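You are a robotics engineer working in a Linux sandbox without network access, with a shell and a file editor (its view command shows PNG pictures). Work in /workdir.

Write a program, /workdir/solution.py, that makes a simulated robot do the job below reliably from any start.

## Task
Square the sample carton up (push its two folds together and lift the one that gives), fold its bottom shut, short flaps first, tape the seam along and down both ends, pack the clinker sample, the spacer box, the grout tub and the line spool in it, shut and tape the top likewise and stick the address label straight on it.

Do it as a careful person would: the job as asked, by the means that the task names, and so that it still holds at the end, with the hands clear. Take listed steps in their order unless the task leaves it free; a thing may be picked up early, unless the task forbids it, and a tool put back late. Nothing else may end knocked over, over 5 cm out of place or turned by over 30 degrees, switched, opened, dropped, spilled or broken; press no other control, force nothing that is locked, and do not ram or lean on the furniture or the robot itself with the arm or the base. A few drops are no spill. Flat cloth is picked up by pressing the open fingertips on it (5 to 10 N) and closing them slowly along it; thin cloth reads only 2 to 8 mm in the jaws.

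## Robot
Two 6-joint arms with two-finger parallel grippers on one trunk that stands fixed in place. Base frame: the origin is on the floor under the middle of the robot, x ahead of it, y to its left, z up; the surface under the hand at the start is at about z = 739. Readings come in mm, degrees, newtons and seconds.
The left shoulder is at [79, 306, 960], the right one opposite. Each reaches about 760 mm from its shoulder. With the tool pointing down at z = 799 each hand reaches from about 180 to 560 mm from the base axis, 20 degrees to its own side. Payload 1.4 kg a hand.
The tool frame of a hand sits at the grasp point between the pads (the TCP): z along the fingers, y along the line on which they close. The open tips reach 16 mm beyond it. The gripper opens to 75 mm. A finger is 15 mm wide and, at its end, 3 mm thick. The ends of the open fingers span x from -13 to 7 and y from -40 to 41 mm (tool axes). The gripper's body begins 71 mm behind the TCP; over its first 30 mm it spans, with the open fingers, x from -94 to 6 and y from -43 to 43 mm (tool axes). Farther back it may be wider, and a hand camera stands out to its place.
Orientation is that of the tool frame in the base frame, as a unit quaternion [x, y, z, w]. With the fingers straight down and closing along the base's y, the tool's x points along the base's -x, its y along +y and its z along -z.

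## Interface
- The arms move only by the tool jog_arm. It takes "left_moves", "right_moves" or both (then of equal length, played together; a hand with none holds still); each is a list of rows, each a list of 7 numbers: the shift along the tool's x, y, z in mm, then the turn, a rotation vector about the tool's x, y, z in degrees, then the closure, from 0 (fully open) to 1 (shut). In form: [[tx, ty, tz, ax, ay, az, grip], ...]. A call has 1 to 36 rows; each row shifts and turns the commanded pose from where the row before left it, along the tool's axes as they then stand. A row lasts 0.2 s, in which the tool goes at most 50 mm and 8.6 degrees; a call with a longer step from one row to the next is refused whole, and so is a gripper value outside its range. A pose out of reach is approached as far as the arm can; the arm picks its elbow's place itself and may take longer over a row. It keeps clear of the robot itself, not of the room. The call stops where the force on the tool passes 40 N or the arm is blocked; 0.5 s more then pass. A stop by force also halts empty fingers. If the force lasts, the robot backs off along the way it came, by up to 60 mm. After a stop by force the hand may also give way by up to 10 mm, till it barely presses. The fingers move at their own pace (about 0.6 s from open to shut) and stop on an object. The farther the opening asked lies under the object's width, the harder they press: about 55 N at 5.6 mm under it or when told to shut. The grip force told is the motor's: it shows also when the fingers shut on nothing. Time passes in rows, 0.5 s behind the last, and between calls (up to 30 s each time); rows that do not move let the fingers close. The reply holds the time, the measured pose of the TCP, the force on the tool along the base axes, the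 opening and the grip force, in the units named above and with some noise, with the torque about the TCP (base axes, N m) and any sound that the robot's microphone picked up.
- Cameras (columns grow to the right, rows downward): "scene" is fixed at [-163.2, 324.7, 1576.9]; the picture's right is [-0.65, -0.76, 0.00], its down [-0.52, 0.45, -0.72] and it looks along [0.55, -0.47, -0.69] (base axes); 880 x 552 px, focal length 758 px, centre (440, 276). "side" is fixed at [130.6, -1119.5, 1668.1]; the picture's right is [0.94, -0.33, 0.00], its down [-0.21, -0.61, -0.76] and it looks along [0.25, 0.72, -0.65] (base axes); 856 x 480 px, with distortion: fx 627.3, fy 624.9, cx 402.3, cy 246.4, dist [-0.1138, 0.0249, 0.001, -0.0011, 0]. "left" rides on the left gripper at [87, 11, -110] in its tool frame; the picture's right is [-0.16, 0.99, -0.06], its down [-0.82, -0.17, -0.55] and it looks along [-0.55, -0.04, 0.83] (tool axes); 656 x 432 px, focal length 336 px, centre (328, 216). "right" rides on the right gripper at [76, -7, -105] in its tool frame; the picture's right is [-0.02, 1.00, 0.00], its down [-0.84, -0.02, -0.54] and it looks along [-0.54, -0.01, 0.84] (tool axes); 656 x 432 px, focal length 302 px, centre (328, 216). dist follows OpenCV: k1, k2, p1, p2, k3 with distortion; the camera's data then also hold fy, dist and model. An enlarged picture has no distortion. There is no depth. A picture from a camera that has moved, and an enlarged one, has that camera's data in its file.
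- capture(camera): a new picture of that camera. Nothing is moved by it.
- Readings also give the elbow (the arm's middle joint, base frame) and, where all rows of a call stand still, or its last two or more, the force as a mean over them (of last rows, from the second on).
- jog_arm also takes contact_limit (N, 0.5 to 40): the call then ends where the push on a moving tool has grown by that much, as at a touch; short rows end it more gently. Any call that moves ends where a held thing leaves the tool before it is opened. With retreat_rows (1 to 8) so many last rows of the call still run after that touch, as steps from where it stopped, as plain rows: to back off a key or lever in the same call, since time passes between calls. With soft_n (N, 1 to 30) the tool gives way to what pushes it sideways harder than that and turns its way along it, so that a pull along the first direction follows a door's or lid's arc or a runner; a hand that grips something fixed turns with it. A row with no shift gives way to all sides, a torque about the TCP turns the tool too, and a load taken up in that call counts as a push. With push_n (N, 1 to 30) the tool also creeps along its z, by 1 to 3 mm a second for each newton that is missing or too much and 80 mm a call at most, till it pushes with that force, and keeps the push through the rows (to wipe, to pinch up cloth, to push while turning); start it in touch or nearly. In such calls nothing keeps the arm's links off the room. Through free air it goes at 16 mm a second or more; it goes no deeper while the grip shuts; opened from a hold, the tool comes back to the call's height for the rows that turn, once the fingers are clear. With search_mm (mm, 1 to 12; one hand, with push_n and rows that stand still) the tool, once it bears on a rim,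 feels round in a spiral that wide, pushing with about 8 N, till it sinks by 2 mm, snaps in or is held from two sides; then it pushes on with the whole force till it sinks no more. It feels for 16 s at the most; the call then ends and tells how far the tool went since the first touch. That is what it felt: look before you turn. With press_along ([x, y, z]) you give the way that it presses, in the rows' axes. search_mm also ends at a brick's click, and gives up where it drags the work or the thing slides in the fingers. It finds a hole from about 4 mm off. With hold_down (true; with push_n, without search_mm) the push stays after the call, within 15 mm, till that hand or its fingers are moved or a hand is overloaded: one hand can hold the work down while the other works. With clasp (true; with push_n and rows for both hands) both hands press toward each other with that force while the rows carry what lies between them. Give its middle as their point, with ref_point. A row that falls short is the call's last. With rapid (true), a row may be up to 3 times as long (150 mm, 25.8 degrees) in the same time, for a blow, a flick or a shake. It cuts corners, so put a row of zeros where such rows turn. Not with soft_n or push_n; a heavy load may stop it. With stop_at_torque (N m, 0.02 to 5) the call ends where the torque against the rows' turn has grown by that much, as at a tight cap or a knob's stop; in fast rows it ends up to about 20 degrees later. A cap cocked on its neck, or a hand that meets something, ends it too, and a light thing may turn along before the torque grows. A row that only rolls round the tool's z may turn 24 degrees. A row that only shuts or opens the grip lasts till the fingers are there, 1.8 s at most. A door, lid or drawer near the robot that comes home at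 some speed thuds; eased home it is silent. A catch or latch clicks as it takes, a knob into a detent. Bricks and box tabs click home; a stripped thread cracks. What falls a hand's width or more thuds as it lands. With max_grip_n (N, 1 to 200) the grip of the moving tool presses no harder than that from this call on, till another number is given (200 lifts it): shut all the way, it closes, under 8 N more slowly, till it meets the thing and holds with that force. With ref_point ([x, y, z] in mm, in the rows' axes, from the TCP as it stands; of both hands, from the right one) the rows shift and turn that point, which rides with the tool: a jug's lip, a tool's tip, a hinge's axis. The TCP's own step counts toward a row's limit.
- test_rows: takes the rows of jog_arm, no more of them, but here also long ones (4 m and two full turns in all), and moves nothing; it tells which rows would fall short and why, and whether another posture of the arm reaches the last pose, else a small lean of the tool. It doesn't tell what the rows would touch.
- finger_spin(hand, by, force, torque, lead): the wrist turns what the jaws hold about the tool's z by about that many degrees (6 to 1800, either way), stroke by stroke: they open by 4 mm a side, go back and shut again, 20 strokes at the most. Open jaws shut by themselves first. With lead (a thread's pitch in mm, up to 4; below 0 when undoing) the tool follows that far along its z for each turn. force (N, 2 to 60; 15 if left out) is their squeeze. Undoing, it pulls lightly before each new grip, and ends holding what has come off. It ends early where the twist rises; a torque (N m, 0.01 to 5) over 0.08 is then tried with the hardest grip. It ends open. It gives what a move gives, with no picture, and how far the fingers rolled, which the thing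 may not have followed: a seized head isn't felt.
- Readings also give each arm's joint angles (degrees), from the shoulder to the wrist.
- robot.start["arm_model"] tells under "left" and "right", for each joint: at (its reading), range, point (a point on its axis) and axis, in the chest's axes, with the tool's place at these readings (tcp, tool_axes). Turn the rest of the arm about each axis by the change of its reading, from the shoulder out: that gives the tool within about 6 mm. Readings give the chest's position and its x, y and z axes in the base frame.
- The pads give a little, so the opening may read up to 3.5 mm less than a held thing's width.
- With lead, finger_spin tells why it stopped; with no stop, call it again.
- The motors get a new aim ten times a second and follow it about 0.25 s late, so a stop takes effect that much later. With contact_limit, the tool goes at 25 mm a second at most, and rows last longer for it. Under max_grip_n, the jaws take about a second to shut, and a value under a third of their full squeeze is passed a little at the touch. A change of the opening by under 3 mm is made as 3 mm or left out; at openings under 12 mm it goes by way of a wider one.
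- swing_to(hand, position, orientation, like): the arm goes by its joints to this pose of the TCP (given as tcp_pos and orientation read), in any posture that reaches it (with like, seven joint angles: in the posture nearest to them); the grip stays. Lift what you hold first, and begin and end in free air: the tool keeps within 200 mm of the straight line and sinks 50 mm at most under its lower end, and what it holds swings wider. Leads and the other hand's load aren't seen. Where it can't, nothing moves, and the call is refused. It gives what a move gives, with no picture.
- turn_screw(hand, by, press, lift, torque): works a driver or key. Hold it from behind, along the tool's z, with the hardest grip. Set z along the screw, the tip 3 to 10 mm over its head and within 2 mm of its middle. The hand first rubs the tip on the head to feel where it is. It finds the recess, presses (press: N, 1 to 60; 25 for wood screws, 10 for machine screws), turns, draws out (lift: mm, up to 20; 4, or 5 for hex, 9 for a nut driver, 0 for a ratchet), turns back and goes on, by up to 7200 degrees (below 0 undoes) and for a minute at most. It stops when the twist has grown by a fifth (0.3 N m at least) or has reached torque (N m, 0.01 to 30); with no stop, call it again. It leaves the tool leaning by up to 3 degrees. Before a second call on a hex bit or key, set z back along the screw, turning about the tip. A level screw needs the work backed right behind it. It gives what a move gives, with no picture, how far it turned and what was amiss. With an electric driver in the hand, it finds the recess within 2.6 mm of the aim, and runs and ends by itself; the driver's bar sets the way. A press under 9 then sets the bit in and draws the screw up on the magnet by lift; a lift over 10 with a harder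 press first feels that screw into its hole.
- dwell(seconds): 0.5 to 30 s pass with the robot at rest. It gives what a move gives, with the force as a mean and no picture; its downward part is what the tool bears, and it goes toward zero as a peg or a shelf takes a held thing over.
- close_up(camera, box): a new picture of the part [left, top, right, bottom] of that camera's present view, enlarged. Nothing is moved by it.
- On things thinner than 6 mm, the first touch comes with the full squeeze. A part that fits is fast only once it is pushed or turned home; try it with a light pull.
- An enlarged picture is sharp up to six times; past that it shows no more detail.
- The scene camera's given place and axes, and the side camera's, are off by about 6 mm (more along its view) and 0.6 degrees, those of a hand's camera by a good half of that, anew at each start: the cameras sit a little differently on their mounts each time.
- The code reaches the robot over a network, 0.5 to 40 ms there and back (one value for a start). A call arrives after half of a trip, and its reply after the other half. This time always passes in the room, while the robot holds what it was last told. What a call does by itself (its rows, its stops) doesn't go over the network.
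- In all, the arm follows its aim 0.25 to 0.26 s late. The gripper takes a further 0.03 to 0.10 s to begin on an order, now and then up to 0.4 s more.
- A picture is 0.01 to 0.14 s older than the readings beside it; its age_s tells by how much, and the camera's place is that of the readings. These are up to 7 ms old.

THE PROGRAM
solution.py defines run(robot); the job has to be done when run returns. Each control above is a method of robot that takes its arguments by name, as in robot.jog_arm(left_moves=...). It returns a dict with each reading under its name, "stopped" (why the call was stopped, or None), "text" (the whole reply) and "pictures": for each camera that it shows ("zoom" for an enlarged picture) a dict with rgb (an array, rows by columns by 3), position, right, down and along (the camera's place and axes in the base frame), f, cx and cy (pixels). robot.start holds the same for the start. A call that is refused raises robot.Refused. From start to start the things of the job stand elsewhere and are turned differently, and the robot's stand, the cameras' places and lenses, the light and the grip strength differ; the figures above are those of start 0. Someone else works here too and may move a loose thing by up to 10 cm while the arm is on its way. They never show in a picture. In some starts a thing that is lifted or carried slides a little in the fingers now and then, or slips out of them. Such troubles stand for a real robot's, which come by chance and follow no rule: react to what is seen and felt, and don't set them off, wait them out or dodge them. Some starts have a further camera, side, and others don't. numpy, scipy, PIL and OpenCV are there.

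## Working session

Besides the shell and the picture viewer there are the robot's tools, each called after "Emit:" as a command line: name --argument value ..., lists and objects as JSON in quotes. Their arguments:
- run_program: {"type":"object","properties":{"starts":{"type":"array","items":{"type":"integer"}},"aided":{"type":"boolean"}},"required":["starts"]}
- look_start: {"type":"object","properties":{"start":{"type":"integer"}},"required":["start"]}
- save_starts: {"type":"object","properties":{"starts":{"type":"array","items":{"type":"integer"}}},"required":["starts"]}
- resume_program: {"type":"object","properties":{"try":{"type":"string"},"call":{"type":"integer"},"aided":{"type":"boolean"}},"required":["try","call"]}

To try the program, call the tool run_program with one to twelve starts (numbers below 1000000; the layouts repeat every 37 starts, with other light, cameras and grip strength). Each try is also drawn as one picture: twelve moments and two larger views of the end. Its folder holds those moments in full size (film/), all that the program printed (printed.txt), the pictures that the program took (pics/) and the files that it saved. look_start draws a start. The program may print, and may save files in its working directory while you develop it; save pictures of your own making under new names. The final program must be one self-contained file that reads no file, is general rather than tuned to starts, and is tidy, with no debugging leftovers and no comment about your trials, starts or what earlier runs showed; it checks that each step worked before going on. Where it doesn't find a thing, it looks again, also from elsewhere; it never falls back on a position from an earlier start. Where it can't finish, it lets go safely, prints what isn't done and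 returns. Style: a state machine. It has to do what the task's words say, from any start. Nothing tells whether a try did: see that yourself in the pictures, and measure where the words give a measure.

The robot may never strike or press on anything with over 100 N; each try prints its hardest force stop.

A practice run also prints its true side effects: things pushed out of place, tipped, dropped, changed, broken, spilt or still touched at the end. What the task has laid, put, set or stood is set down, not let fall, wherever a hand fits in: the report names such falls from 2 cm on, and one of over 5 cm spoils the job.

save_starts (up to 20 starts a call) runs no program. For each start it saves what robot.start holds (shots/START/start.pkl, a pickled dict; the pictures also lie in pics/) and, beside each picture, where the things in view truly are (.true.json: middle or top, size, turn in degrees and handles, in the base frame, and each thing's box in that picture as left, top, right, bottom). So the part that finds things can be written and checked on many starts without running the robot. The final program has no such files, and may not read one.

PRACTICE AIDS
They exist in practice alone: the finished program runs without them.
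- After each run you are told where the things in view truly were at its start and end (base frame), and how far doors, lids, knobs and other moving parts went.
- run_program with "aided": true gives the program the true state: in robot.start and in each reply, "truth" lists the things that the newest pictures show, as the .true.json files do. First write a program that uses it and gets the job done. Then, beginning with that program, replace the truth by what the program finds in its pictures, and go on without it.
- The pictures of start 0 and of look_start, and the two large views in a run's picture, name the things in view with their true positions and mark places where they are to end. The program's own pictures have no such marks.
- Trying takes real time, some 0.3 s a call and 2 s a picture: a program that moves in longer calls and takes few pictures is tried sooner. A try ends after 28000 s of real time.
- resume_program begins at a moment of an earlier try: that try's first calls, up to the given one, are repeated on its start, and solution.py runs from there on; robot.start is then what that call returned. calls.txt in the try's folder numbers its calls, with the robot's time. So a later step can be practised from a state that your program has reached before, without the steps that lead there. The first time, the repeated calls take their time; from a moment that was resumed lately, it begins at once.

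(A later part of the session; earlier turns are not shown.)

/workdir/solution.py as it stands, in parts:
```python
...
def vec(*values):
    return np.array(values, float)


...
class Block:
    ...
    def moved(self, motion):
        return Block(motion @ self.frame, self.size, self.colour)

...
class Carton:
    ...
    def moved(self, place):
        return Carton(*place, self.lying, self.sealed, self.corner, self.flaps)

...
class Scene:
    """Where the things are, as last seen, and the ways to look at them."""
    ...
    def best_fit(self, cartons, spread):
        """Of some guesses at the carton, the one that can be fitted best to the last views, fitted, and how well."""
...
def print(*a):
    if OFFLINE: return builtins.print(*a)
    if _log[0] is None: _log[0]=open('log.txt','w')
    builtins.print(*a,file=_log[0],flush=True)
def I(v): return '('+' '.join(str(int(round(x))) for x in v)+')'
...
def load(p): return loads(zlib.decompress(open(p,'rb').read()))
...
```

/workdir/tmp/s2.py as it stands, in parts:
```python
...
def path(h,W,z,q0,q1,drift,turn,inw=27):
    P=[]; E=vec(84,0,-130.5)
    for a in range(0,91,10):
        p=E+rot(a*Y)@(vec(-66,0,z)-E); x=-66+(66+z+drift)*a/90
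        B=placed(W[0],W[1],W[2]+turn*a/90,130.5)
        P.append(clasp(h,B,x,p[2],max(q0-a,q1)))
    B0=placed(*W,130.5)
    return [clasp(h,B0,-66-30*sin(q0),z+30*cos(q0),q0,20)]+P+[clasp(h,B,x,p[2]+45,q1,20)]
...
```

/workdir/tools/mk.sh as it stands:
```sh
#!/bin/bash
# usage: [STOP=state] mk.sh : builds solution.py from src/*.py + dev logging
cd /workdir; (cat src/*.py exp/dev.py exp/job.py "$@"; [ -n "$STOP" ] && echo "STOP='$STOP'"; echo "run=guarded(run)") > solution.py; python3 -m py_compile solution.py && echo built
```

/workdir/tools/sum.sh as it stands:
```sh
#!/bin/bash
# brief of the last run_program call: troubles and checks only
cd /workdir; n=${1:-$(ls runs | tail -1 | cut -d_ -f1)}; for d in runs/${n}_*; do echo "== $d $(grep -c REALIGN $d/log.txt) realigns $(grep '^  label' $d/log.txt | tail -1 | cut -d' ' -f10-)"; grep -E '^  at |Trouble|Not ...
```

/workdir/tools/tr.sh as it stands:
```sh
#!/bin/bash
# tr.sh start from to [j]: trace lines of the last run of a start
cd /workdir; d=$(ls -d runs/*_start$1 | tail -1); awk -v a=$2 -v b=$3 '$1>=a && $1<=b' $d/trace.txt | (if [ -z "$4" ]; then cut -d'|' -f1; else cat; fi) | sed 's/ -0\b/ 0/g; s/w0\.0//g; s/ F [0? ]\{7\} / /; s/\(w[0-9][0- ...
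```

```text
truly, parts that move: sample carton left bottom flap turns from 90 (shut) to 0 (open) degrees: 0 at the start, 0 to 126 on the way, 88.3 at the end; sample carton front bottom flap turns from 90 (shut) to 0 (open) degrees: 0 at the start, -21.6 to 90.3 on the way, 53 at the end; sample carton back bottom flap turns from 90 (shut) to 0 (open) degrees: 0 at the start, -20.3 to 90.3 on the way, 52.9 at the end; sample carton left wall turns from 90 (shut) to 0 (open) degrees: 2 at the start, 2 to 135 on the way, 88.6 at the end; sample carton back wall turns from 90 (shut) to 0 (open) degrees: 178 at the start, 45 to 178 on the way, 91.4 at the end; sample carton left top flap turns from 90 (shut) to 0 (open) degrees: 0 at the start, 0 to 9.8 on the way, 1.2 at the end; sample carton front top flap turns from 90 (shut) to 0 (open) degrees: 0 at the start, -1.7 to 2.2 on the way, 1.7 at the end; sample carton back top flap turns from 90 (shut) to 0 (open) degrees: 0 at the start, -5.7 to 1.2 on the way, -0.5 at the end

start 193: the program ran to its end; ended at 1622 s after 1314 calls; force stops 0; side effects: none; picture: runs/095_start193/film.png
truly, at the start (base frame, mm): sample carton middle [491.0, -177.0, 750.0], turned -91.0 degrees; clinker sample middle [323.0, 209.0, 760.0], turned -66.0 degrees; sample carton inside top [446.0, -176.0, 831.0], turned -91.0 degrees; spacer box middle [331.0, 61.0, 765.0], turned 113.0 degrees; grout tub middle [419.0, 5.0, 767.0], turned -176.0 degrees; line spool middle [427.0, 152.0, 765.0], turned -72.0 degrees; address label middle [567.0, 73.0, 823.0], turned -70.0 degrees; sample carton left bottom flap middle [404.0, -145.0, 756.0], turned to 0.0 degrees (shut 90.0, open 0.0); sample carton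 front bottom flap middle [399.0, -175.0, 750.0], turned to 0.0 degrees (shut 90.0, open 0.0); sample carton left wall middle [491.0, -146.0, 756.0], turned to 2.0 degrees (shut 90.0, open 0.0); sample carton back bottom flap middle [397.0, -335.0, 759.0], turned to 0.0 degrees (shut 90.0, open 0.0); sample carton right bottom flap middle [400.0, -365.0, 753.0], turned to -0.0 degrees (shut 90.0, open 0.0); sample carton back wall middle [488.0, -336.0, 759.0], turned to 178.0 degrees (shut 90.0, open 0.0); sample carton left top flap middle [579.0, -148.0, 756.0], turned to 0.0 degrees (shut 90.0, open 0.0); crayon pack middle [501.0, 240.0, 758.0], turned 1.0 degrees; sample carton front top flap middle [582.0, -178.0, 750.0], turned to 0.0 degrees (shut 90.0, open 0.0)
truly, at the end (base frame, mm): sample carton middle [536.0, -179.0, 800.0], turned -56.0 degrees; clinker sample middle [431.0, -218.0, 766.0], turned -58.0 degrees; sample carton inside top [469.0, -225.0, 756.0], turned -56.0 degrees; spacer box middle [504.0, -207.0, 770.0], turned 123.0 degrees; line spool middle [459.0, -140.0, 772.0], turned 21.0 degrees; address label middle [434.0, -245.0, 853.0], turned -147.0 degrees; sample carton back wall middle [398.0, -266.0, 800.0], turned to 87.8 degrees (shut 90.0, open 0.0); sample carton back top flap middle [431.0, -243.0, 851.0], turned to 90.2 degrees (shut 90.0, open 0.0); crayon pack middle [501.0, 240.0, 758.0], turned 1.0 degrees; sample carton right top flap middle [509.0, -281.0, 847.0], turned to 89.9 degrees (shut 90.0, open 0.0); red tape gun middle [512.0, -617.0, 777.0], turned 18.0 degrees; sample carton back bottom flap middle [431.0, -243.0, 750.0], turned to 90.0 degrees (shut 90.0, open 0.0); sample carton right wall middle [530.0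, -315.0, 800.0], turned to 92.2 degrees (shut 90.0, open 0.0); sample carton left top flap middle [426.0, -165.0, 847.0], turned to 89.9 degrees (shut 90.0, open 0.0); sample carton front top flap middle [503.0, -202.0, 851.0], turned to 90.2 degrees (shut 90.0, open 0.0); sample carton left wall middle [404.0, -131.0, 800.0], turned to 92.2 degrees (shut 90.0, open 0.0)
truly, parts that move: sample carton left bottom flap turns from 90 (shut) to 0 (open) degrees: 0 at the start, 0 to 127.5 on the way, 89.7 at the end; sample carton front bottom flap turns from 90 (shut) to 0 (open) degrees: 0 at the start, -21.6 to 90.3 on the way, 90 at the end; sample carton left wall turns from 90 (shut) to 0 (open) degrees: 2 at the start, 2 to 135 on the way, 92.2 at the end; sample carton back bottom flap turns from 90 (shut) to 0 (open) degrees: 0 at the start, -20.5 to 90.3 on the way, 90 at the end; sample carton right bottom flap turns from 90 (shut) to 0 (open) degrees: -0 at the start, -0.3 to 126.9 on the way, 89.7 at the end; sample carton back wall turns from 90 (shut) to 0 (open) degrees: 178 at the start, 45 to 178 on the way, 87.8 at the end; sample carton left top flap turns from 90 (shut) to 0 (open) degrees: 0 at the start, -2.5 to 121.7 on the way, 89.9 at the end; sample carton front top flap turns from 90 (shut) to 0 (open) degrees: 0 at the start, -20.9 to 90.3 on the way, 90.2 at the end

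start 194: the program ran to its end; ended at 1635 s after 1374 calls; force stops 0; side effects: none; picture: runs/095_start194/film.png
truly, at the start (base frame, mm): sample carton middle [509.0, -81.0, 732.0], turned -82.0 degrees; clinker sample middle [296.0, 51.0, 744.0], turned -109.0 degrees; sample carton inside top [464.0, -86.0, 814.0], turned -82.0 degrees; spacer box middle [412.0, 55.0, 747.0], turned 90.0 degrees; grout tub middle [392.0, 218.0, 750.0], turned -121.0 degrees; line spool middle [292.0, 308.0, 748.0], turned -2.0 degrees; address label middle [529.0, 172.0, 806.0], turned -83.0 degrees; sample carton left bottom flap middle [418.0, -62.0, 739.0], turned to 0.0 degrees (shut 90.0, open 0.0); sample carton front bottom flap middle [418.0, -93.0, 732.0], turned to 0.0 degrees (shut 90.0, open 0.0); label feeder middle [555.0, 175.0, 768.0], turned -83.0 degrees; sample carton back bottom flap middle [439.0, -251.0, 742.0], turned to 0.0 degrees (shut 90.0, open 0.0); sample carton left wall middle [505.0, -51.0, 739.0], turned to 2.0 degrees (shut 90.0, open 0.0); sample carton right bottom flap middle [447.0, -280.0, 735.0], turned to -0.0 degrees (shut 90.0, open 0.0); crayon pack middle [464.0, 387.0, 742.0], turned -23.0 degrees; sample carton back wall middle [530.0, -239.0, 742.0], turned to 178.0 degrees (shut 90.0, open 0.0); sample carton right wall middle [534.0, -269.0, 735.0], turned to 2.0 degrees (shut 90.0, open 0.0)
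truly, at the end (base frame, mm): sample carton middle [538.0, -186.0, 783.0], turned -56.0 degrees; clinker sample middle [435.0, -226.0, 751.0], turned -59.0 degrees; sample carton inside top [470.0, -231.0, 738.0], turned -56.0 degrees; spacer box middle [506.0, -220.0, 753.0], turned -57.0 degrees; grout tub middle [498.0, -303.0, 758.0], turned -177.0 degrees; line spool middle [466.0, -151.0, 756.0], turned 16.0 degrees; address label middle [436.0, -250.0, 836.0], turned -146.0 degrees; crayon pack middle [464.0, 387.0, 742.0], turned -23.0 degrees; sample carton back wall middle [399.0, -271.0, 783.0], turned to 87.8 degrees (shut 90.0, open 0.0); sample carton back top flap middle [433.0, -249.0, 834.0], turned to 90.2 degrees (shut 90.0, open 0.0); sample carton right top flap middle [509.0, -287.0, 830.0], turned to 89.9 degrees (shut 90.0, open 0.0); red tape gun middle [532.0, -449.0, 760.0], turned 50.0 degrees; sample carton back bottom flap middle [433.0, -249.0, 732.0], turned to 90.0 degrees (shut 90.0, open 0.0); sample carton right wall middle [530.0, -322.0, 783.0], turned to 92.2 degrees (shut 90.0, open 0.0); spare tape roll middle [524.0, -654.0, 754.0], turned -47.0 degrees; label feeder middle [555.0, 175.0, 768.0], turned -83.0 degrees
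truly, parts that move: sample carton left bottom flap turns from 90 (shut) to 0 (open) degrees: 0 at the start, -1 to 127 on the way, 89.7 at the end; sample carton front bottom flap turns from 90 (shut) to 0 (open) degrees: 0 at the start, -21.6 to 90.3 on the way, 90 at the end; sample carton back bottom flap turns from 90 (shut) to 0 (open) degrees: 0 at the start, -20.1 to 90.3 on the way, 90 at the end; sample carton left wall turns from 90 (shut) to 0 (open) degrees: 2 at the start, 2 to 135 on the way, 92.2 at the end; sample carton right bottom flap turns from 90 (shut) to 0 (open) degrees: -0 at the start, -0 to 125.5 on the way, 89.7 at the end; sample carton back wall turns from 90 (shut) to 0 (open) degrees: 178 at the start, 45 to 178 on the way, 87.8 at the end; sample carton right wall turns from 90 (shut) to 0 (open) degrees: 2 at the start, 2 to 135 on the way, 92.2 at the end; sample carton left top flap turns from 90 (shut) to 0 (open) degrees: 0 at the start, -2.1 to 122.1 on the way, 89.9 at the end

start 195: the program ran to its end; ended at 1863 s after 1580 calls; force stops 0; side effects: none; picture: runs/095_start195/film.png
truly, at the start (base frame, mm): sample carton middle [472.0, -97.0, 751.0], turned -98.0 degrees; clinker sample middle [367.0, 250.0, 763.0], turned -42.0 degrees; sample carton inside top [428.0, -92.0, 833.0], turned -98.0 degrees; spacer box middle [301.0, 75.0, 766.0], turned 179.0 degrees; grout tub middle [533.0, 246.0, 770.0], turned 175.0 degrees; line spool middle [276.0, 165.0, 768.0], turned 136.0 degrees; address label middle [497.0, 136.0, 825.0], turned -85.0 degrees; sample carton front bottom flap middle [382.0, -85.0, 751.0], turned to 0.0 degrees (shut 90.0, open 0.0); sample carton left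 bottom flap middle [390.0, -56.0, 758.0], turned to 0.0 degrees (shut 90.0, open 0.0); sample carton back bottom flap middle [361.0, -244.0, 761.0], turned to 0.0 degrees (shut 90.0, open 0.0); sample carton left wall middle [476.0, -67.0, 758.0], turned to 2.0 degrees (shut 90.0, open 0.0); sample carton back wall middle [451.0, -256.0, 761.0], turned to 178.0 degrees (shut 90.0, open 0.0); crayon pack middle [472.0, 350.0, 761.0], turned 11.0 degrees; sample carton left top flap middle [563.0, -79.0, 758.0], turned to 0.0 degrees (shut 90.0, open 0.0); sample carton front top flap middle [563.0, -109.0, 751.0], turned to 0.0 degrees (shut 90.0, open 0.0); sample carton back top flap middle [542.0, -268.0, 761.0], turned to 0.0 degrees (shut 90.0, open 0.0)
truly, at the end (base frame, mm): sample carton middle [535.0, -183.0, 802.0], turned -55.0 degrees; clinker sample middle [430.0, -221.0, 770.0], turned 122.0 degrees; sample carton inside top [467.0, -230.0, 757.0], turned -55.0 degrees; grout tub middle [497.0, -294.0, 777.0], turned 167.0 degrees; line spool middle [453.0, -144.0, 775.0], turned -113.0 degrees; address label middle [432.0, -247.0, 855.0], turned -147.0 degrees; crayon pack middle [472.0, 350.0, 761.0], turned 11.0 degrees; red tape gun middle [446.0, -519.0, 779.0], turned -40.0 degrees; sample carton back wall middle [396.0, -271.0, 802.0], turned to 87.8 degrees (shut 90.0, open 0.0); sample carton back top flap middle [430.0, -248.0, 852.0], turned to 90.2 degrees (shut 90.0, open 0.0); spare tape roll middle [449.0, -688.0, 774.0], turned -89.0 degrees; sample carton right top flap middle [507.0, -285.0, 849.0], turned to 89.9 degrees (shut 90.0, open 0.0); sample carton back bottom flap middle [430.0, -248.0, 751.0], turned to 90.0 degrees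 (shut 90.0, open 0.0); sample carton right wall middle [529.0, -319.0, 802.0], turned to 92.2 degrees (shut 90.0, open 0.0); label feeder middle [523.0, 138.0, 787.0], turned -85.0 degrees; sample carton left top flap middle [424.0, -170.0, 849.0], turned to 89.9 degrees (shut 90.0, open 0.0)
truly, parts that move: sample carton front bottom flap turns from 90 (shut) to 0 (open) degrees: 0 at the start, -21.7 to 90.3 on the way, 90 at the end; sample carton left bottom flap turns from 90 (shut) to 0 (open) degrees: 0 at the start, 0 to 126.6 on the way, 89.7 at the end; sample carton back bottom flap turns from 90 (shut) to 0 (open) degrees: 0 at the start, -20.7 to 90.3 on the way, 90 at the end; sample carton left wall turns from 90 (shut) to 0 (open) degrees: 2 at the start, 2 to 135 on the way, 92.2 at the end; sample carton back wall turns from 90 (shut) to 0 (open) degrees: 178 at the start, 45 to 178 on the way, 87.8 at the end; sample carton left top flap turns from 90 (shut) to 0 (open) degrees: 0 at the start, 0 to 124.2 on the way, 89.9 at the end; sample carton front top flap turns from 90 (shut) to 0 (open) degrees: 0 at the start, -20.5 to 90.3 on the way, 90.2 at the end; sample carton back top flap turns from 90 (shut) to 0 (open) degrees: 0 at the start, -21.2 to 90.3 on the way, 90.2 at the end

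start 207: the program ran to its end; ended at 2134 s after 1849 calls; force stops 0; side effects: none; picture: runs/095_start207/film.png
truly, at the start (base frame, mm): clinker sample middle [288.0, 45.0, 747.0], turned 85.0 degrees; sample carton inside top [426.0, -225.0, 818.0], turned -131.0 degrees; spacer box middle [364.0, 7.0, 753.0], turned -84.0 degrees; grout tub middle [398.0, 148.0, 754.0], turned 155.0 degrees; line spool middle [261.0, 175.0, 752.0], turned -116.0 degrees; address label middle [494.0, 32.0, 810.0], turned -112.0 degrees; sample carton front bottom flap middle [390.0, -195.0, 737.0], turned to 0.0 degrees (shut 90.0, open 0.0); sample carton left bottom flap middle [413.0, -175.0, 743.0], turned to 0.0 degrees (shut 90.0, open 0.0); sample carton back bottom flap middle [285.0, -316.0, 746.0], turned to 0.0 degrees (shut 90.0, open 0.0); sample carton left wall middle [479.0, -232.0, 743.0], turned to 2.0 degrees (shut 90.0, open 0.0); sample carton back wall middle [354.0, -375.0, 746.0], turned to 178.0 degrees (shut 90.0, open 0.0); sample carton right bottom flap middle [269.0, -341.0, 739.0], turned to -0.0 degrees (shut 90.0, open 0.0); sample carton right wall middle [335.0, -398.0, 739.0], turned to 2.0 degrees (shut 90.0, open 0.0); sample carton left top flap middle [545.0, -289.0, 743.0], turned to 0.0 degrees (shut 90.0, open 0.0); sample carton front top flap middle [528.0, -315.0, 737.0], turned to 0.0 degrees (shut 90.0, open 0.0); sample carton back top flap middle [423.0, -435.0, 746.0], turned to 0.0 degrees (shut 90.0, open 0.0)
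truly, at the end (base frame, mm): sample carton middle [532.0, -212.0, 787.0], turned -59.0 degrees; clinker sample middle [422.0, -242.0, 754.0], turned 118.0 degrees; sample carton inside top [462.0, -254.0, 743.0], turned -59.0 degrees; spacer box middle [497.0, -241.0, 758.0], turned -59.0 degrees; grout tub middle [485.0, -320.0, 761.0], turned 80.0 degrees; line spool middle [456.0, -167.0, 759.0], turned -161.0 degrees; address label middle [423.0, -273.0, 840.0], turned -151.0 degrees; crayon pack middle [445.0, 266.0, 746.0], turned 14.0 degrees; sample carton back wall middle [388.0, -290.0, 787.0], turned to 87.8 degrees (shut 90.0, open 0.0); sample carton back top flap middle [423.0, -269.0, 838.0], turned to 90.2 degrees (shut 90.0, open 0.0); red tape gun middle [429.0, -629.0, 764.0], turned -17.0 degrees; sample carton right top flap middle [498.0, -311.0, 834.0], turned to 89.9 degrees (shut 90.0, open 0.0); sample carton right wall middle [517.0, -347.0, 787.0], turned to 92.2 degrees (shut 90.0, open 0.0); sample carton back bottom flap middle [423.0, -269.0, 737.0], turned to 90.0 degrees (shut 90.0, open 0.0); sample carton left top flap middle [422.0, -191.0, 834.0], turned to 89.9 degrees (shut 90.0, open 0.0); sample carton right bottom flap middle [498.0, -311.0, 740.0], turned to 89.7 degrees (shut 90.0, open 0.0)
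truly, parts that move: sample carton front bottom flap turns from 90 (shut) to 0 (open) degrees: 0 at the start, -21 to 90.3 on the way, 90 at the end; sample carton left bottom flap turns from 90 (shut) to 0 (open) degrees: 0 at the start, 0 to 127 on the way, 89.7 at the end; sample carton back bottom flap turns from 90 (shut) to 0 (open) degrees: 0 at the start, -20.4 to 90.3 on the way, 90 at the end; sample carton left wall turns from 90 (shut) to 0 (open) degrees: 2 at the start, 2 to 135 on the way, 92.2 at the end; sample carton back wall turns from 90 (shut) to 0 (open) degrees: 178 at the start, 45 to 178 on the way, 87.8 at the end; sample carton right bottom flap turns from 90 (shut) to 0 (open) degrees: -0 at the start, -2.6 to 123.1 on the way, 89.7 at the end; sample carton right wall turns from 90 (shut) to 0 (open) degrees: 2 at the start, 2 to 135 on the way, 92.2 at the end; sample carton left top flap turns from 90 (shut) to 0 (open) degrees: 0 at the start, -1.3 to 119.3 on the way, 89.9 at the end

start 216: the program ran to its end; ended at 1806 s after 1536 calls; force stops 0; side effects: none; picture: runs/095_start216/film.png
truly, at the start (base frame, mm): sample carton middle [454.0, -313.0, 735.0], turned -79.0 degrees; clinker sample middle [434.0, -62.0, 746.0], turned 95.0 degrees; sample carton inside top [411.0, -322.0, 817.0], turned -79.0 degrees; spacer box middle [451.0, 94.0, 749.0], turned -131.0 degrees; grout tub middle [503.0, 15.0, 753.0], turned 108.0 degrees; line spool middle [567.0, -98.0, 751.0], turned 74.0 degrees; address label middle [673.0, -84.0, 808.0], turned -86.0 degrees; sample carton left bottom flap middle [363.0, -301.0, 742.0], turned to 0.0 degrees (shut 90.0, open 0.0); sample carton front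 bottom flap middle [365.0, -331.0, 735.0], turned to 0.0 degrees (shut 90.0, open 0.0); sample carton left wall middle [449.0, -283.0, 742.0], turned to 2.0 degrees (shut 90.0, open 0.0); sample carton left top flap middle [534.0, -266.0, 742.0], turned to 0.0 degrees (shut 90.0, open 0.0); sample carton front top flap middle [544.0, -295.0, 735.0], turned to 0.0 degrees (shut 90.0, open 0.0); sample carton back bottom flap middle [396.0, -488.0, 744.0], turned to 0.0 degrees (shut 90.0, open 0.0); sample carton back wall middle [486.0, -470.0, 744.0], turned to 178.0 degrees (shut 90.0, open 0.0); sample carton back top flap middle [575.0, -452.0, 744.0], turned to 0.0 degrees (shut 90.0, open 0.0)
truly, at the end (base frame, mm): sample carton middle [544.0, -156.0, 786.0], turned -54.0 degrees; clinker sample middle [445.0, -199.0, 754.0], turned -56.0 degrees; sample carton inside top [478.0, -204.0, 741.0], turned -54.0 degrees; spacer box middle [515.0, -185.0, 755.0], turned -52.0 degrees; grout tub middle [513.0, -265.0, 760.0], turned 38.0 degrees; line spool middle [461.0, -124.0, 758.0], turned -161.0 degrees; address label middle [447.0, -224.0, 838.0], turned -143.0 degrees; sample carton back wall middle [410.0, -249.0, 786.0], turned to 88.6 degrees (shut 90.0, open 0.0); sample carton back top flap middle [443.0, -225.0, 836.0], turned to 90.2 degrees (shut 90.0, open 0.0); sample carton back bottom flap middle [443.0, -225.0, 735.0], turned to 90.0 degrees (shut 90.0, open 0.0); sample carton left top flap middle [434.0, -146.0, 832.0], turned to 89.9 degrees (shut 90.0, open 0.0); red tape gun middle [510.0, -730.0, 762.0], turned 8.0 degrees
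truly, parts that move: sample carton left bottom flap turns from 90 (shut) to 0 (open) degrees: 0 at the start, -0.8 to 127.2 on the way, 89.7 at the end; sample carton front bottom flap turns from 90 (shut) to 0 (open) degrees: 0 at the start, -21 to 90.3 on the way, 90 at the end; sample carton left wall turns from 90 (shut) to 0 (open) degrees: 2 at the start, 2 to 135 on the way, 91.4 at the end; sample carton left top flap turns from 90 (shut) to 0 (open) degrees: 0 at the start, -0.9 to 124.2 on the way, 89.9 at the end; sample carton front top flap turns from 90 (shut) to 0 (open) degrees: 0 at the start, -20.5 to 90.3 on the way, 90.2 at the end; sample carton back bottom flap turns from 90 (shut) to 0 (open) degrees: 0 at the start, -20.6 to 90.3 on the way, 90 at the end; sample carton back wall turns from 90 (shut) to 0 (open) degrees: 178 at the start, 45 to 178 on the way, 88.6 at the end; sample carton back top flap turns from 90 (shut) to 0 (open) degrees: 0 at the start, -20.9 to 90.3 on the way, 90.2 at the end

start 218: the program ran to its end; ended at 1778 s after 1533 calls; force stops 0; side effects: none; picture: runs/095_start218/film.png
truly, at the start (base frame, mm): clinker sample middle [293.0, -31.0, 754.0], turned -95.0 degrees; sample carton inside top [340.0, -270.0, 824.0], turned -85.0 degrees; spacer box middle [371.0, -79.0, 758.0], turned -123.0 degrees; grout tub middle [390.0, 83.0, 759.0], turned -136.0 degrees; line spool middle [314.0, 75.0, 760.0], turned -179.0 degrees; address label middle [530.0, -57.0, 816.0], turned -80.0 degrees; sample carton back bottom flap middle [307.0, -434.0, 752.0], turned to 0.0 degrees (shut 90.0, open 0.0); sample carton back wall middle [398.0, -425.0, 752.0], turned to 178.0 degrees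 (shut 90.0, open 0.0); sample carton right bottom flap middle [314.0, -463.0, 745.0], turned to -0.0 degrees (shut 90.0, open 0.0); sample carton front bottom flap middle [293.0, -274.0, 743.0], turned to 0.0 degrees (shut 90.0, open 0.0); sample carton right wall middle [401.0, -456.0, 745.0], turned to 2.0 degrees (shut 90.0, open 0.0); sample carton left bottom flap middle [294.0, -244.0, 749.0], turned to 0.0 degrees (shut 90.0, open 0.0); sample carton left wall middle [381.0, -236.0, 749.0], turned to 2.0 degrees (shut 90.0, open 0.0); sample carton back top flap middle [489.0, -417.0, 752.0], turned to 0.0 degrees (shut 90.0, open 0.0); sample carton right top flap middle [488.0, -448.0, 745.0], turned to -0.0 degrees (shut 90.0, open 0.0); sample carton front top flap middle [475.0, -258.0, 743.0], turned to 0.0 degrees (shut 90.0, open 0.0)
truly, at the end (base frame, mm): sample carton middle [507.0, -211.0, 793.0], turned -60.0 degrees; clinker sample middle [400.0, -243.0, 761.0], turned -61.0 degrees; sample carton inside top [436.0, -252.0, 749.0], turned -60.0 degrees; spacer box middle [471.0, -235.0, 765.0], turned 120.0 degrees; grout tub middle [462.0, -319.0, 766.0], turned 44.0 degrees; line spool middle [431.0, -169.0, 767.0], turned 91.0 degrees; address label middle [400.0, -273.0, 846.0], turned -151.0 degrees; sample carton back wall middle [364.0, -292.0, 793.0], turned to 89.2 degrees (shut 90.0, open 0.0); red tape gun middle [400.0, -613.0, 770.0], turned -20.0 degrees; sample carton back top flap middle [400.0, -271.0, 844.0], turned to 90.2 degrees (shut 90.0, open 0.0); sample carton right top flap middle [472.0, -312.0, 840.0], turned to 89.9 degrees (shut 90.0, open 0.0); sample carton right wall middle [492.0, -348.0, 793.0], turned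 to 90.8 degrees (shut 90.0, open 0.0); sample carton back bottom flap middle [400.0, -271.0, 743.0], turned to 90.0 degrees (shut 90.0, open 0.0); sample carton left top flap middle [399.0, -190.0, 840.0], turned to 89.9 degrees (shut 90.0, open 0.0); sample carton right bottom flap middle [472.0, -312.0, 746.0], turned to 89.7 degrees (shut 90.0, open 0.0); sample carton front top flap middle [472.0, -231.0, 844.0], turned to 90.2 degrees (shut 90.0, open 0.0)
truly, parts that move: sample carton back bottom flap turns from 90 (shut) to 0 (open) degrees: 0 at the start, -20.3 to 90.3 on the way, 90 at the end; sample carton back wall turns from 90 (shut) to 0 (open) degrees: 178 at the start, 45 to 178 on the way, 89.2 at the end; sample carton right bottom flap turns from 90 (shut) to 0 (open) degrees: -0 at the start, -0 to 126.1 on the way, 89.7 at the end; sample carton front bottom flap turns from 90 (shut) to 0 (open) degrees: 0 at the start, -21.8 to 90.3 on the way, 90 at the end; sample carton right wall turns from 90 (shut) to 0 (open) degrees: 2 at the start, 2 to 135 on the way, 90.8 at the end; sample carton left bottom flap turns from 90 (shut) to 0 (open) degrees: 0 at the start, -1.1 to 126 on the way, 89.7 at the end; sample carton left wall turns from 90 (shut) to 0 (open) degrees: 2 at the start, 2 to 135 on the way, 90.8 at the end; sample carton back top flap turns from 90 (shut) to 0 (open) degrees: 0 at the start, -21.1 to 90.3 on the way, 90.2 at the end
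```

```bash
cd /workdir; cp -r src old/src_095; tools/sum.sh; tail -60 runs/095_start191/log.txt | cut -c1-170
```

```text
== runs/095_start185 5 realigns q0.57 true None
== runs/095_start186 4 realigns q0.46 true None
== runs/095_start188 3 realigns q0.41 true None
== runs/095_start189 2 realigns q0.52 true None
== runs/095_start190 3 realigns q0.39 true None
1   at pack>bring>put>travel>jog! pack the spacer box: stopped in row 12 (right hand): the held thing left the tool; the commanded pose is now the measured one
1    >> # 1154 the right forearm leant on something, up to 4 N 
== runs/095_start191 2 realigns 
1   at tape>travel>jog! shut and tape the bottom: stopped in row 30 (right hand): the held thing left the tool; the commanded pose is now the measured o
6   at ready_gun>shift_gun! shut and tape the bottom: there is no room for the tape gun
1 Not done: shut and tape the bottom; pack the grout tub; pack the line spool; pack the clinker sample; pack the spacer box; shut an
== runs/095_start193 2 realigns q0.49 true None
== runs/095_start194 3 realigns q0.51 true None
== runs/095_start195 4 realigns q0.56 true None
== runs/095_start207 3 realigns q0.45 true None
1   at ready_gun>shift_gun>bring>put! shut and tape the bottom: something is in the way of the tape gun
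2   at check_tape! shut and tape the top: the tape does not lie along the seam and down both ends
== runs/095_start216 3 realigns q0.43 true None
== runs/095_start218 1 realigns q0.46 true None
1   at ready_gun>shift_gun>bring>take>jog! shut and tape the bottom: stopped in row 9 (right hand): the held thing left the tool; the commanded pose is now the measured on
  380 track (478 -218 32) W84 (0 -1 1 1) q0.48 | true 
380 REALIGN
  408 track (475 -222 32) W84 (0 0 -1 2) q0.48 | true 
408 SPREAD
  447 track (475 -223 32) W85 (0 0 -9 -8) q0.51 | true 
447 READY_GUN
  456 find tape gun (470 -673 -16) q0.60 err (0 0 0)
  486 find tape gun (439 -674 14) q0.61 err (0 0 0)
486 READY_GUN
486 FOLD_SHORT
  524 track (482 -232 37) W87 (0 72 -8 -8) q0.50 | true 
524 REALIGN
  552 track (472 -229 33) W85 (0 71 -8 -8) q0.48 | true 
552 READY_GUN
552 FOLD_SHORT
  588 track (475 -225 33) W88 (69 70 -9 -8) q0.50 | true 
588 READY_GUN
588 FOLD_SHORT
588 FOLD_LONG
641 HOLD_SHUT
  645 track (476 -223 32) W89 (90 90 90 90) q0.44 | true 
  666 track (476 -222 32) W89 (90 90 92 91) q0.37 | true 
666 TAPE
  674 find tape gun (438 -676 14) q0.70 err (0 0 0)
  at tape>travel>jog
Trouble in trying to shut and tape the bottom: stopped in row 30 (right hand): the held thing left the tool; the commanded pose is now the measured one
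686 RECOVER
  693 find tape gun (639 -607 91) q0.47 err (0 0 0)
  705 track (475 -224 33) W89 (91 90 87 90) q0.37 | true 
705 READY_GUN
  at ready_gun>shift_gun
Trouble in trying to shut and tape the bottom: there is no room for the tape gun
705 RECOVER
  721 track (475 -224 33) W89 (89 89 53 53) q0.53 | true 
721 READY_GUN
  at ready_gun>shift_gun
Trouble in trying to shut and tape the bottom: there is no room for the tape gun
721 RECOVER
  737 track (475 -225 33) W89 (90 89 53 53) q0.52 | true 
737 READY_GUN
  at ready_gun>shift_gun
Trouble in trying to shut and tape the bottom: there is no room for the tape gun
737 RECOVER
  753 track (475 -225 33) W89 (90 88 53 54) q0.52 | true 
753 READY_GUN
  at ready_gun>shift_gun
Trouble in trying to shut and tape the bottom: there is no room for the tape gun
753 RECOVER
  769 track (475 -225 33) W89 (90 89 53 53) q0.54 | true 
769 READY_GUN
  at ready_gun>shift_gun
Trouble in trying to shut and tape the bottom: there is no room for the tape gun
769 RECOVER
  785 track (475 -224 33) W89 (89 89 53 53) q0.53 | true 
785 READY_GUN
  at ready_gun>shift_gun
Trouble in trying to shut and tape the bottom: there is no room for the tape gun
785 RECOVER
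  801 track (475 -225 33) W89 (90 89 53 52) q0.51 | true 
Not done: shut and tape the bottom; pack the grout tub; pack the line spool; pack the clinker sample; pack the spacer box; shut and tape the top; stick the label on; put 
```

```bash
cd /workdir && grep -n -B6 -A12 "something is in the way" runs/095_start207/log.txt | cut -c1-150; grep -n -B8 -A3 "^  tape" runs/095_start207/log.txt | cut -c1-150; grep -h "^  tape" runs/095_*/log.txt; grep -h "^  slip" runs/095_*/log.txt | cut -c1-50 | sort | uniq -c | sort -k5 | awk '{print $5,$6,$7,$8,$9,$10,$11}' | tr '\n' ';'
```

```text
14-  329 track (442 -243 30) W86 (0 1 1 0) q0.50 | true 
15-329 SPREAD
16-  366 track (442 -243 29) W87 (-1 0 -7 -9) q0.46 | true 
17-366 READY_GUN
18-  375 find tape gun (448 -640 -17) q0.64 err (0 0 0)
19-  at ready_gun>shift_gun>bring>put
20:Trouble in trying to shut and tape the bottom: something is in the way of the tape gun
21-394 RECOVER
22-  429 track (442 -243 29) W87 (-1 0 -7 -9) q0.45 | true 
23-429 READY_GUN
24-  438 find tape gun (460 -657 -20) q0.65 err (0 0 0)
25-  447 find tape gun (460 -655 -20) q0.60 err (0 0 0)
26-  473 find tape gun (420 -640 13) q0.62 err (0 0 0)
27-473 READY_GUN
28-473 FOLD_SHORT
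29-  511 track (439 -243 33) W87 (0 71 -8 -9) q0.47 | true 
30-511 REALIGN
31-  539 track (444 -249 30) W88 (0 70 -7 -9) q0.48 | true 
32-539 READY_GUN
40-  653 track (446 -241 29) W91 (90 90 91 91) q0.42 | true 
41-653 TAPE
42-  661 find tape gun (420 -639 13) q0.70 err (0 0 0)
43-  686 track (446 -241 29) W91 (90 90 90 90) q0.35 | true 
44-  slip tape gun (-2 0 3 0 2 0) q0.50 true centre 
45-  slip tape gun (-2 -1 3 0 3 0) q0.64 true centre 
46-764 CHECK_TAPE
47-  784 track (445 -241 30) W91 (90 90 90 90) q0.42 | true 
48:  tape 9999999999600 9989999999101 (True, True, True)
49-784 TIP_OVER
50-  818 track (439 -222 29) W91 (-1 2 1 2) q0.49 | true 
51-818 STAND
--
79-  1259 track (441 -252 31) W87 (90 90 92 89) q0.43 | true 
80-1259 TAPE
81-  1265 find tape gun (419 -641 12) q0.68 err (0 0 0)
82-  1286 track (425 -222 32) W87 (90 90 90 90) q0.36 | true 
83-  slip tape gun (-2 0 3 0 0 0) q0.50 true centre 
84-  slip tape gun (-2 -1 2 0 -1 -1) q0.65 true centre 
85-1378 CHECK_TAPE
86-  1398 track (440 -250 31) W87 (90 90 90 90) q0.41 | true 
87:  tape 1011011299999 9999999999999 (True, False, True)
88-  at check_tape
89-Trouble in trying to shut and tape the top: the tape does not lie along the seam and down both ends
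90-1398 RECOVER
--
95-  1439 track (441 -251 31) W88 (90 90 79 90) q0.41 | true 
96-1439 TAPE
97-  1447 find tape gun (419 -642 12) q0.70 err (0 0 0)
98-  1468 track (425 -224 32) W88 (90 90 90 90) q0.33 | true 
99-  slip tape gun (-2 0 4 0 0 0) q0.51 true centre 
100-  slip tape gun (-1 0 3 0 0 -1) q0.65 true centre 
101-1550 CHECK_TAPE
102-  1570 track (440 -250 31) W88 (90 90 90 90) q0.41 | true 
103:  tape 0000011399999 9999999999999 (True, False, True)
104-  at check_tape
105-Trouble in trying to shut and tape the top: the tape does not lie along the seam and down both ends
106-1570 RECOVER
--
111-  1613 track (440 -252 31) W88 (90 90 79 90) q0.41 | true 
112-1613 TAPE
113-  1619 find tape gun (419 -640 12) q0.68 err (0 0 0)
114-  1640 track (441 -248 32) W88 (90 90 90 90) q0.33 | true 
115-  slip tape gun (-2 0 2 0 0 0) q0.51 true centre 
116-  slip tape gun (-2 -1 1 0 0 -1) q0.61 true centre 
117-1708 CHECK_TAPE
118-  1728 track (441 -250 31) W88 (90 90 90 90) q0.40 | true 
119:  tape 9999999999999 9999999999999 (True, True, True)
120-1728 PEEL_LABEL
121-  1737 find label feeder (477 35 -23) q0.67 err (0 0 0)
122-1748 STICK_LABEL
  tape 9999999999511 4446666663111 (True, True, True)
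  tape 9999999999999 9988887789999 (True, True, True)
  tape 9999999999800 9999999999000 (True, True, True)
  tape 9999999999999 9999999999999 (True, True, True)
  tape 9999999999911 6655555555000 (True, True, True)
  tape 9999999999999 9999999999989 (True, True, True)
  tape 9999999999910 8898999999101 (True, True, True)
  tape 9999999999999 9999999999999 (True, True, True)
  tape 9999999999900 9999999997101 (True, True, True)
  tape 9999999999999 9999899999999 (True, True, True)
  tape 9999999999300 5443333445500 (True, True, True)
  tape 9999999999999 9987666677889 (True, True, True)
  tape 9999999999700 9999999996112 (True, True, True)
  tape 999999999---- 9999999999999 (True, True, True)
  tape 9999999999801 5555544442010 (True, True, True)
  tape 9999999999999 9766556676999 (True, True, True)
  tape 9999999999600 9989999999101 (True, True, True)
  tape 1011011299999 9999999999999 (True, False, True)
  tape 0000011399999 9999999999999 (True, False, True)
  tape 9999999999999 9999999999999 (True, True, True)
  tape 9999999999900 66556555440-- (True, True, True)
  tape 9999999999999 87666689999-- (True, True, True)
  tape 9999999999811 9999999999111 (True, True, True)
  tape 9999999999999 9999999999999 (True, True, True)
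(-1 -1 0 0 0 -1) q0.56;(-1 -1 0 0 0 0) q0.52;(-1 -1 1 0 -1 0) q0.61;(-1 -1 1 0 -2 -1) q0.58;(-1 -1 1 0 0 -1) q0.66;(-1 -1 1 0 0 0) q0.59;(-1 -1 4 0 1 -1) q0.63;(-1 0 0 0 0 0) q0.45;(-1 0 1 0 -1 0) q0.51;(-1 0 2 0 0 0) q0.45;(-1 0 2 0 0 0) q0.61;(-1 0 3 0 0 -1) q0.65;(-1 0 3 0 0 0) q0.55;(-1 0 6 0 1 0) q0.53;(-1 1 1 0 0 0) q0.47;(-2 -1 0 0 0 0) q0.51;(-2 -1 1 -1 -1 0) q0.65;(-2 -1 1 0 -1 -1) q0.56;(-2 -1 1 0 0 -1) q0.58;(-2 -1 1 0 0 -1) q0.61;(-2 -1 1 0 0 0) q0.54;(-2 -1 1 0 0 0) q0.55;(-2 -1 2 0 -1 -1) q0.65;(-2 -1 3 0 0 -1) q0.55;(-2 -1 3 0 0 -1) q0.68;(-2 -1 3 0 0 0) q0.51;(-2 -1 3 0 0 0) q0.59;(-2 -1 3 0 3 0) q0.64;(-2 -1 5 0 0 0) q0.63;(-2 0 -1 0 -1 0) q0.56;(-2 0 0 0 -1 0) q0.53;(-2 0 1 0 0 0) q0.50;(-2 0 2 0 0 -1) q0.53;(-2 0 2 0 0 -1) q0.55;(-2 0 2 0 0 0) q0.51;(-2 0 2 0 0 0) q0.59;(-2 0 3 0 0 0) q0.50;(-2 0 3 0 2 0) q0.50;(-2 0 4 0 0 0) q0.51;(-2 0 4 0 0 0) q0.55;(-2 0 4 0 0 0) q0.57;(-3 -1 2 0 0 0) q0.56;(-3 0 2 0 -1 0) q0.50;(-4 0 3 -1 -1 0) q0.59;(-4 0 6 0 0 0) q0.47;(0 -1 -1 0 0 -1) q0.54;(0 -1 0 0 0 -1) q0.58;(0 0 3 0 -1 0) q0.49;
```

View /workdir/runs/095_start191/film.png

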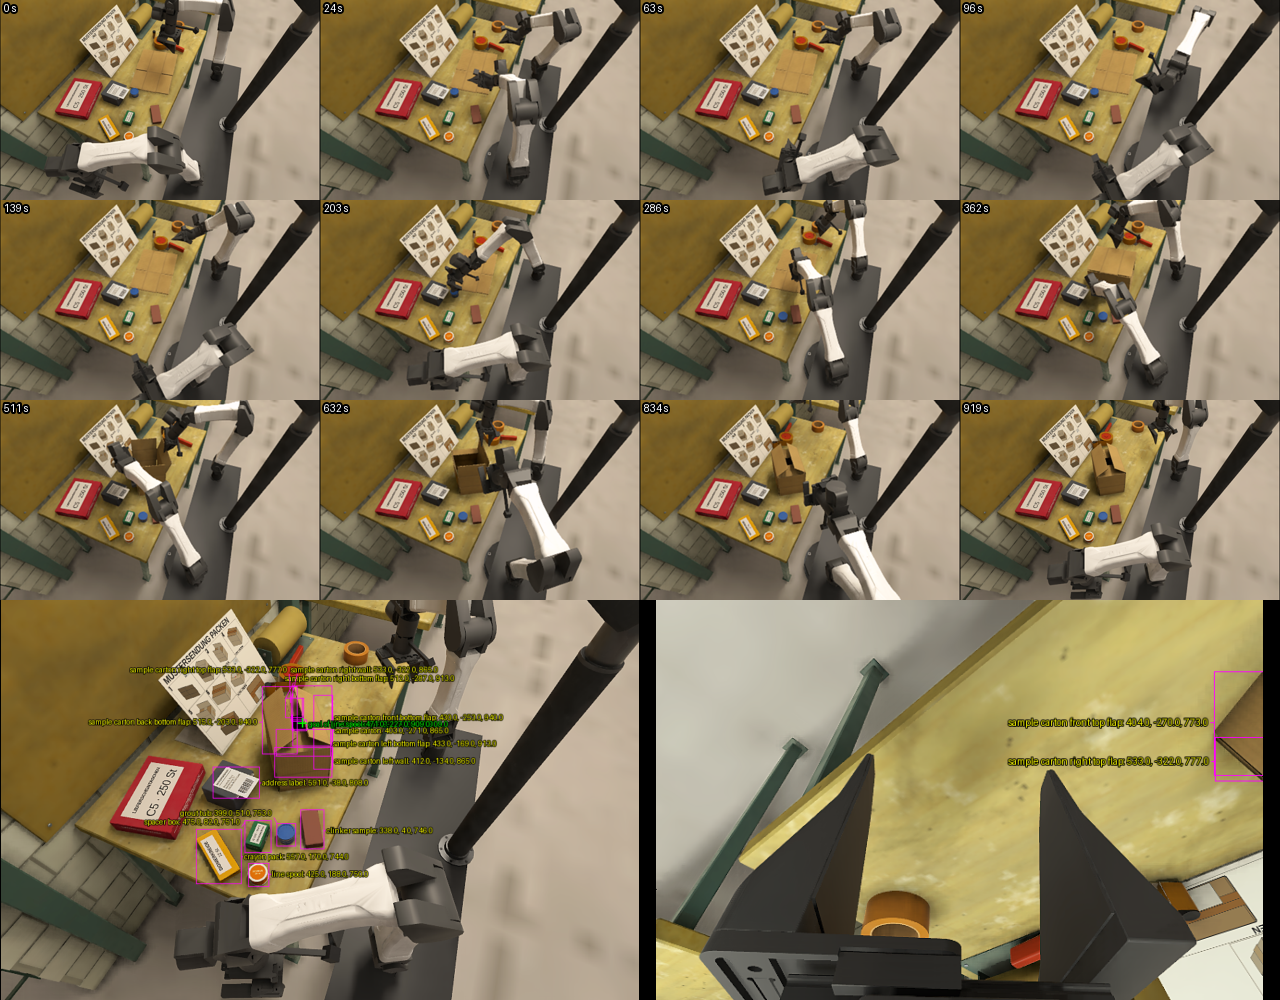

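```bash
cd /workdir && cat > tmp/wide.py <<'EOF'
import sys,glob,re; sys.path.insert(0,'/workdir')
import os; os.environ['OMP_NUM_THREADS']='1'
import solution as S, numpy as np, types
from solution import *
for d in sorted(glob.glob(sys.argv[1])):
    T=[l for l in open(d+'/log.txt') if ' track ' in l]; P=sorted(glob.glob(d+'/p*.pkl'))
    for i,(l,p) in enumerate(zip(T,P)):
        q=float(re.search(r' q([\d.]+)',l)[1])
        if q>=0.39 or not i: continue
        D=load(p); prev=load(P[i-1])['carton']; c=D['carton']
        sc=Scene(types.SimpleNamespace(things=D['things'],obstacles=lambda *b:[x for n,B in D['things'].items() if n not in b for x in B])); sc.views=D['views']
        loc,ql=sc.best_fit([c.moved(prev.place)],vec(6,6,2.5,0,0,0,0,0))
        print(d[5:],l.split()[0],p[-7:-4],'got',I(c.place-prev.place),q,'local',I(loc.place-prev.place),'%.2f'%ql,len(D['views']),l.split('true')[1][:22].strip())
EOF
python3 tmp/wide.py 'runs/095_*'
```

```text
095_start185 1271 p28 got (0 2 0) 0.35 local (0 2 0) 0.35 4 
095_start186 1457 p30 got (-2 3 0) 0.38 local (-1 3 0) 0.37 4 
095_start188 1321 p30 got (0 -2 0) 0.37 local (0 -2 0) 0.36 4 
095_start188 1392 p32 got (-1 0 0) 0.38 local (-1 0 0) 0.37 4 
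095_start190 1338 p27 got (3 3 1) 0.37 local (4 3 1) 0.37 4 
095_start191 666 p11 got (0 1 0) 0.37 local (0 1 0) 0.37 4 
095_start191 705 p12 got (-1 -2 1) 0.37 local (-1 -3 1) 0.37 4 
095_start193 476 p07 got (-1 -2 -2) 0.37 local (-1 -2 -2) 0.37 4 
095_start193 501 p08 got (-2 2 1) 0.37 local (-4 4 1) 0.36 4 
095_start193 526 p09 got (-5 8 -1) 0.38 local (-5 6 0) 0.37 4 
095_start193 628 p12 got (1 -1 1) 0.38 local (1 -1 1) 0.38 4 
095_start193 1121 p24 got (-2 -1 0) 0.38 local (-3 -1 1) 0.38 4 
095_start193 1146 p25 got (0 0 0) 0.34 local (-1 0 0) 0.34 4 
095_start194 719 p14 got (1 -20 0) 0.38 local (1 -19 0) 0.37 4 
095_start194 802 p16 got (0 1 0) 0.35 local (0 0 0) 0.34 4 
095_start194 886 p18 got (-3 -2 0) 0.37 local (-3 -2 0) 0.35 4 
095_start194 922 p19 got (2 1 0) 0.37 local (2 1 0) 0.36 4 
095_start195 1338 p26 got (1 0 1) 0.34 local (2 0 1) 0.35 4 
095_start195 1367 p27 got (-1 2 0) 0.38 local (-2 3 0) 0.38 4 
095_start207 686 p10 got (0 0 0) 0.35 local (1 0 0) 0.34 4 
095_start207 1286 p27 got (-15 30 2) 0.36 local (1 4 1) 0.33 4 
095_start207 1468 p34 got (-16 28 1) 0.33 local (1 3 1) 0.31 4 
095_start207 1640 p41 got (0 4 1) 0.33 local (1 3 1) 0.32 4 
095_start216 618 p09 got (0 2 1) 0.38 local (0 2 1) 0.38 4 
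095_start216 1313 p27 got (1 3 2) 0.36 local (2 1 1) 0.36 4 
095_start216 1405 p30 got (0 0 0) 0.37 local (0 1 0) 0.37 4 
```

```bash
cd /workdir && for d in runs/08[4-9]_* runs/09*; do grep -h -B1 "left the tool" $d/log.txt | grep -v '^--' | cut -c1-95 | sed "s/Trouble in trying to//; s/stopped in //" | paste - - | sed "s|^|${d#runs/} |"; done; ls -d runs/08[4-9]_* runs/09* | wc -l; grep -h "^  slip" runs/08[4-9]_*/log.txt runs/09[0-4]*/log.txt | awk '{x=substr($4,2)+0; if (x<-6||x>6) print}' | cut -c1-60; tools/tr.sh 191 676 690 | cut -c1-200
```

```text
085_start0   709 trouble d(-7 -42 1)(0 0 -7) W83 F 0 43 -1 -3 R(-15 -70 87)f(-1 0 1)w14.0 	 shut and tape the bottom: row 3 (right hand): the held thing le
085_start1   920 trouble d(1 1 -2)(0 0 1) W91 F -2 ? ? -2 	 pack the spacer box: row 5 (right hand): the held thing left th
085_start5   824 trouble d(0 -2 -2)(0 0 0) W91 F 1 ? 1 1 R(11 235 6)f(2 2 -1)w36.7 	 pack the line spool: row 5 (right hand): the held thing left th
085_start5   885 trouble d(1 -1 -2)(0 0 0) W91 F 1 ? 1 1 R(22 237 0)f(-1 -1 -1)w44.6 	 pack the line spool: row 4 (right hand): the held thing left th
087_start1   570 trouble d(0 -2 2)(0 0 0) W92 F 89 89 78 74 L(6 41 71)f(0 0 3)w48.7 roller(6 -346 -35) lea	 shut and tape the bottom: row 6 (right hand): the held thing le
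087_start1   688 trouble d(0 -2 2)(0 0 1) W92 F 89 89 78 75 L(4 40 71)f(0 -1 3)w48.7 roller(15 -338 0) lea	 shut and tape the bottom: row 9 (right hand): the held thing le
089_start8   1244 trouble d(0 -5 -2)(0 0 1) W92 F 1 ? ? -8 	 pack the grout tub: row 7 (right hand): the held thing left the
090_start11   435 trouble d(22 17 1)(0 0 5) W85 F ? -0 ? ? roller(-344 -342 -159) lean -17 f(1 1 -1) 	 shut and tape the bottom: row 3 (right hand): the held thing le
092_start22   432 trouble d(0 0 -1)(0 0 0) W30 F 0 -0 1 0 L(41 222 148)f(0 1 0)w14.7 	 square the carton up: row 3 (left hand): the held thing left th
092_start27   1181 trouble d(-1 -5 -2)(0 0 0) W92 F 0 -2 -8 -8 thud	 pack the spacer box: row 33 (right hand): the held thing left t
092_start27   1681 trouble d(-3 -1 -2)(0 0 0) W92 F ? 90 90 90 roller(-392 -224 -91) lean 2 f(0 0 -1) 	 put the tape gun back: row 6 (right hand): the held thing left 
092_start33   253 trouble unseen roller(-28 -191 166) lean -156 f(-2 1 0) 	 square the carton up: row 9 (right hand): the held thing left t
094_start15   757 trouble  L(1 56 60)f(0 1 0)w49.0 roller(-107 -499 22) lean 110 f(0 -1 0) 	 shut and tape the bottom: row 9 (right hand): the held thing le
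094_start32   1030 trouble d(0 -7 -1)(0 0 0) W92 F -0 ? -8 -8 	 pack the spacer box: row 6 (left hand): the held thing left the
094_start32   1080 trouble d(0 -8 -1)(0 0 0) W92 F -0 ? -8 -8 L(22 264 38)f(0 -1 0)w43.0 	 pack the spacer box: row 16 (left hand): the held thing left th
095_start190   at pack>bring>put>travel>jog	 pack the spacer box: row 12 (right hand): the held thing left t
095_start191   at tape>travel>jog	 shut and tape the bottom: row 30 (right hand): the held thing l
095_start218   at ready_gun>shift_gun>bring>take>jog	 shut and tape the bottom: row 9 (right hand): the held thing le
82
  slip tape gun (-7 0 7 0 -3 0) q0.53 true centre (-33 -9 38
677 <genexpr><settle R(-363 -367 -74)e(-1 0 -1)f(-1 1 -1)w38   
679 <genexpr><take R(-363 -367 -120)e(-1 0 -1)f(0 -2 0)w38   
681 <genexpr><grip R(-363 -366 -121)e(-2 0 -2)f(0 2 0)w21   
683 <genexpr><take R(-362 -370 -46)e(0 -3 3)f(-1 -5 -5)w21   
685 <genexpr><travel R(-87 -366 177)e(-42 -25 19)f(-1 1 0)  thud 
687 <genexpr><back_off R(-85 -363 208)e(1 4 29)f(1 -5 1)   
689 <genexpr><back_off L(13 20 244)e(5 -15 162)f(1 -1 1)w48   grep: runs/093_start25/log.txt: No such file or directory
```

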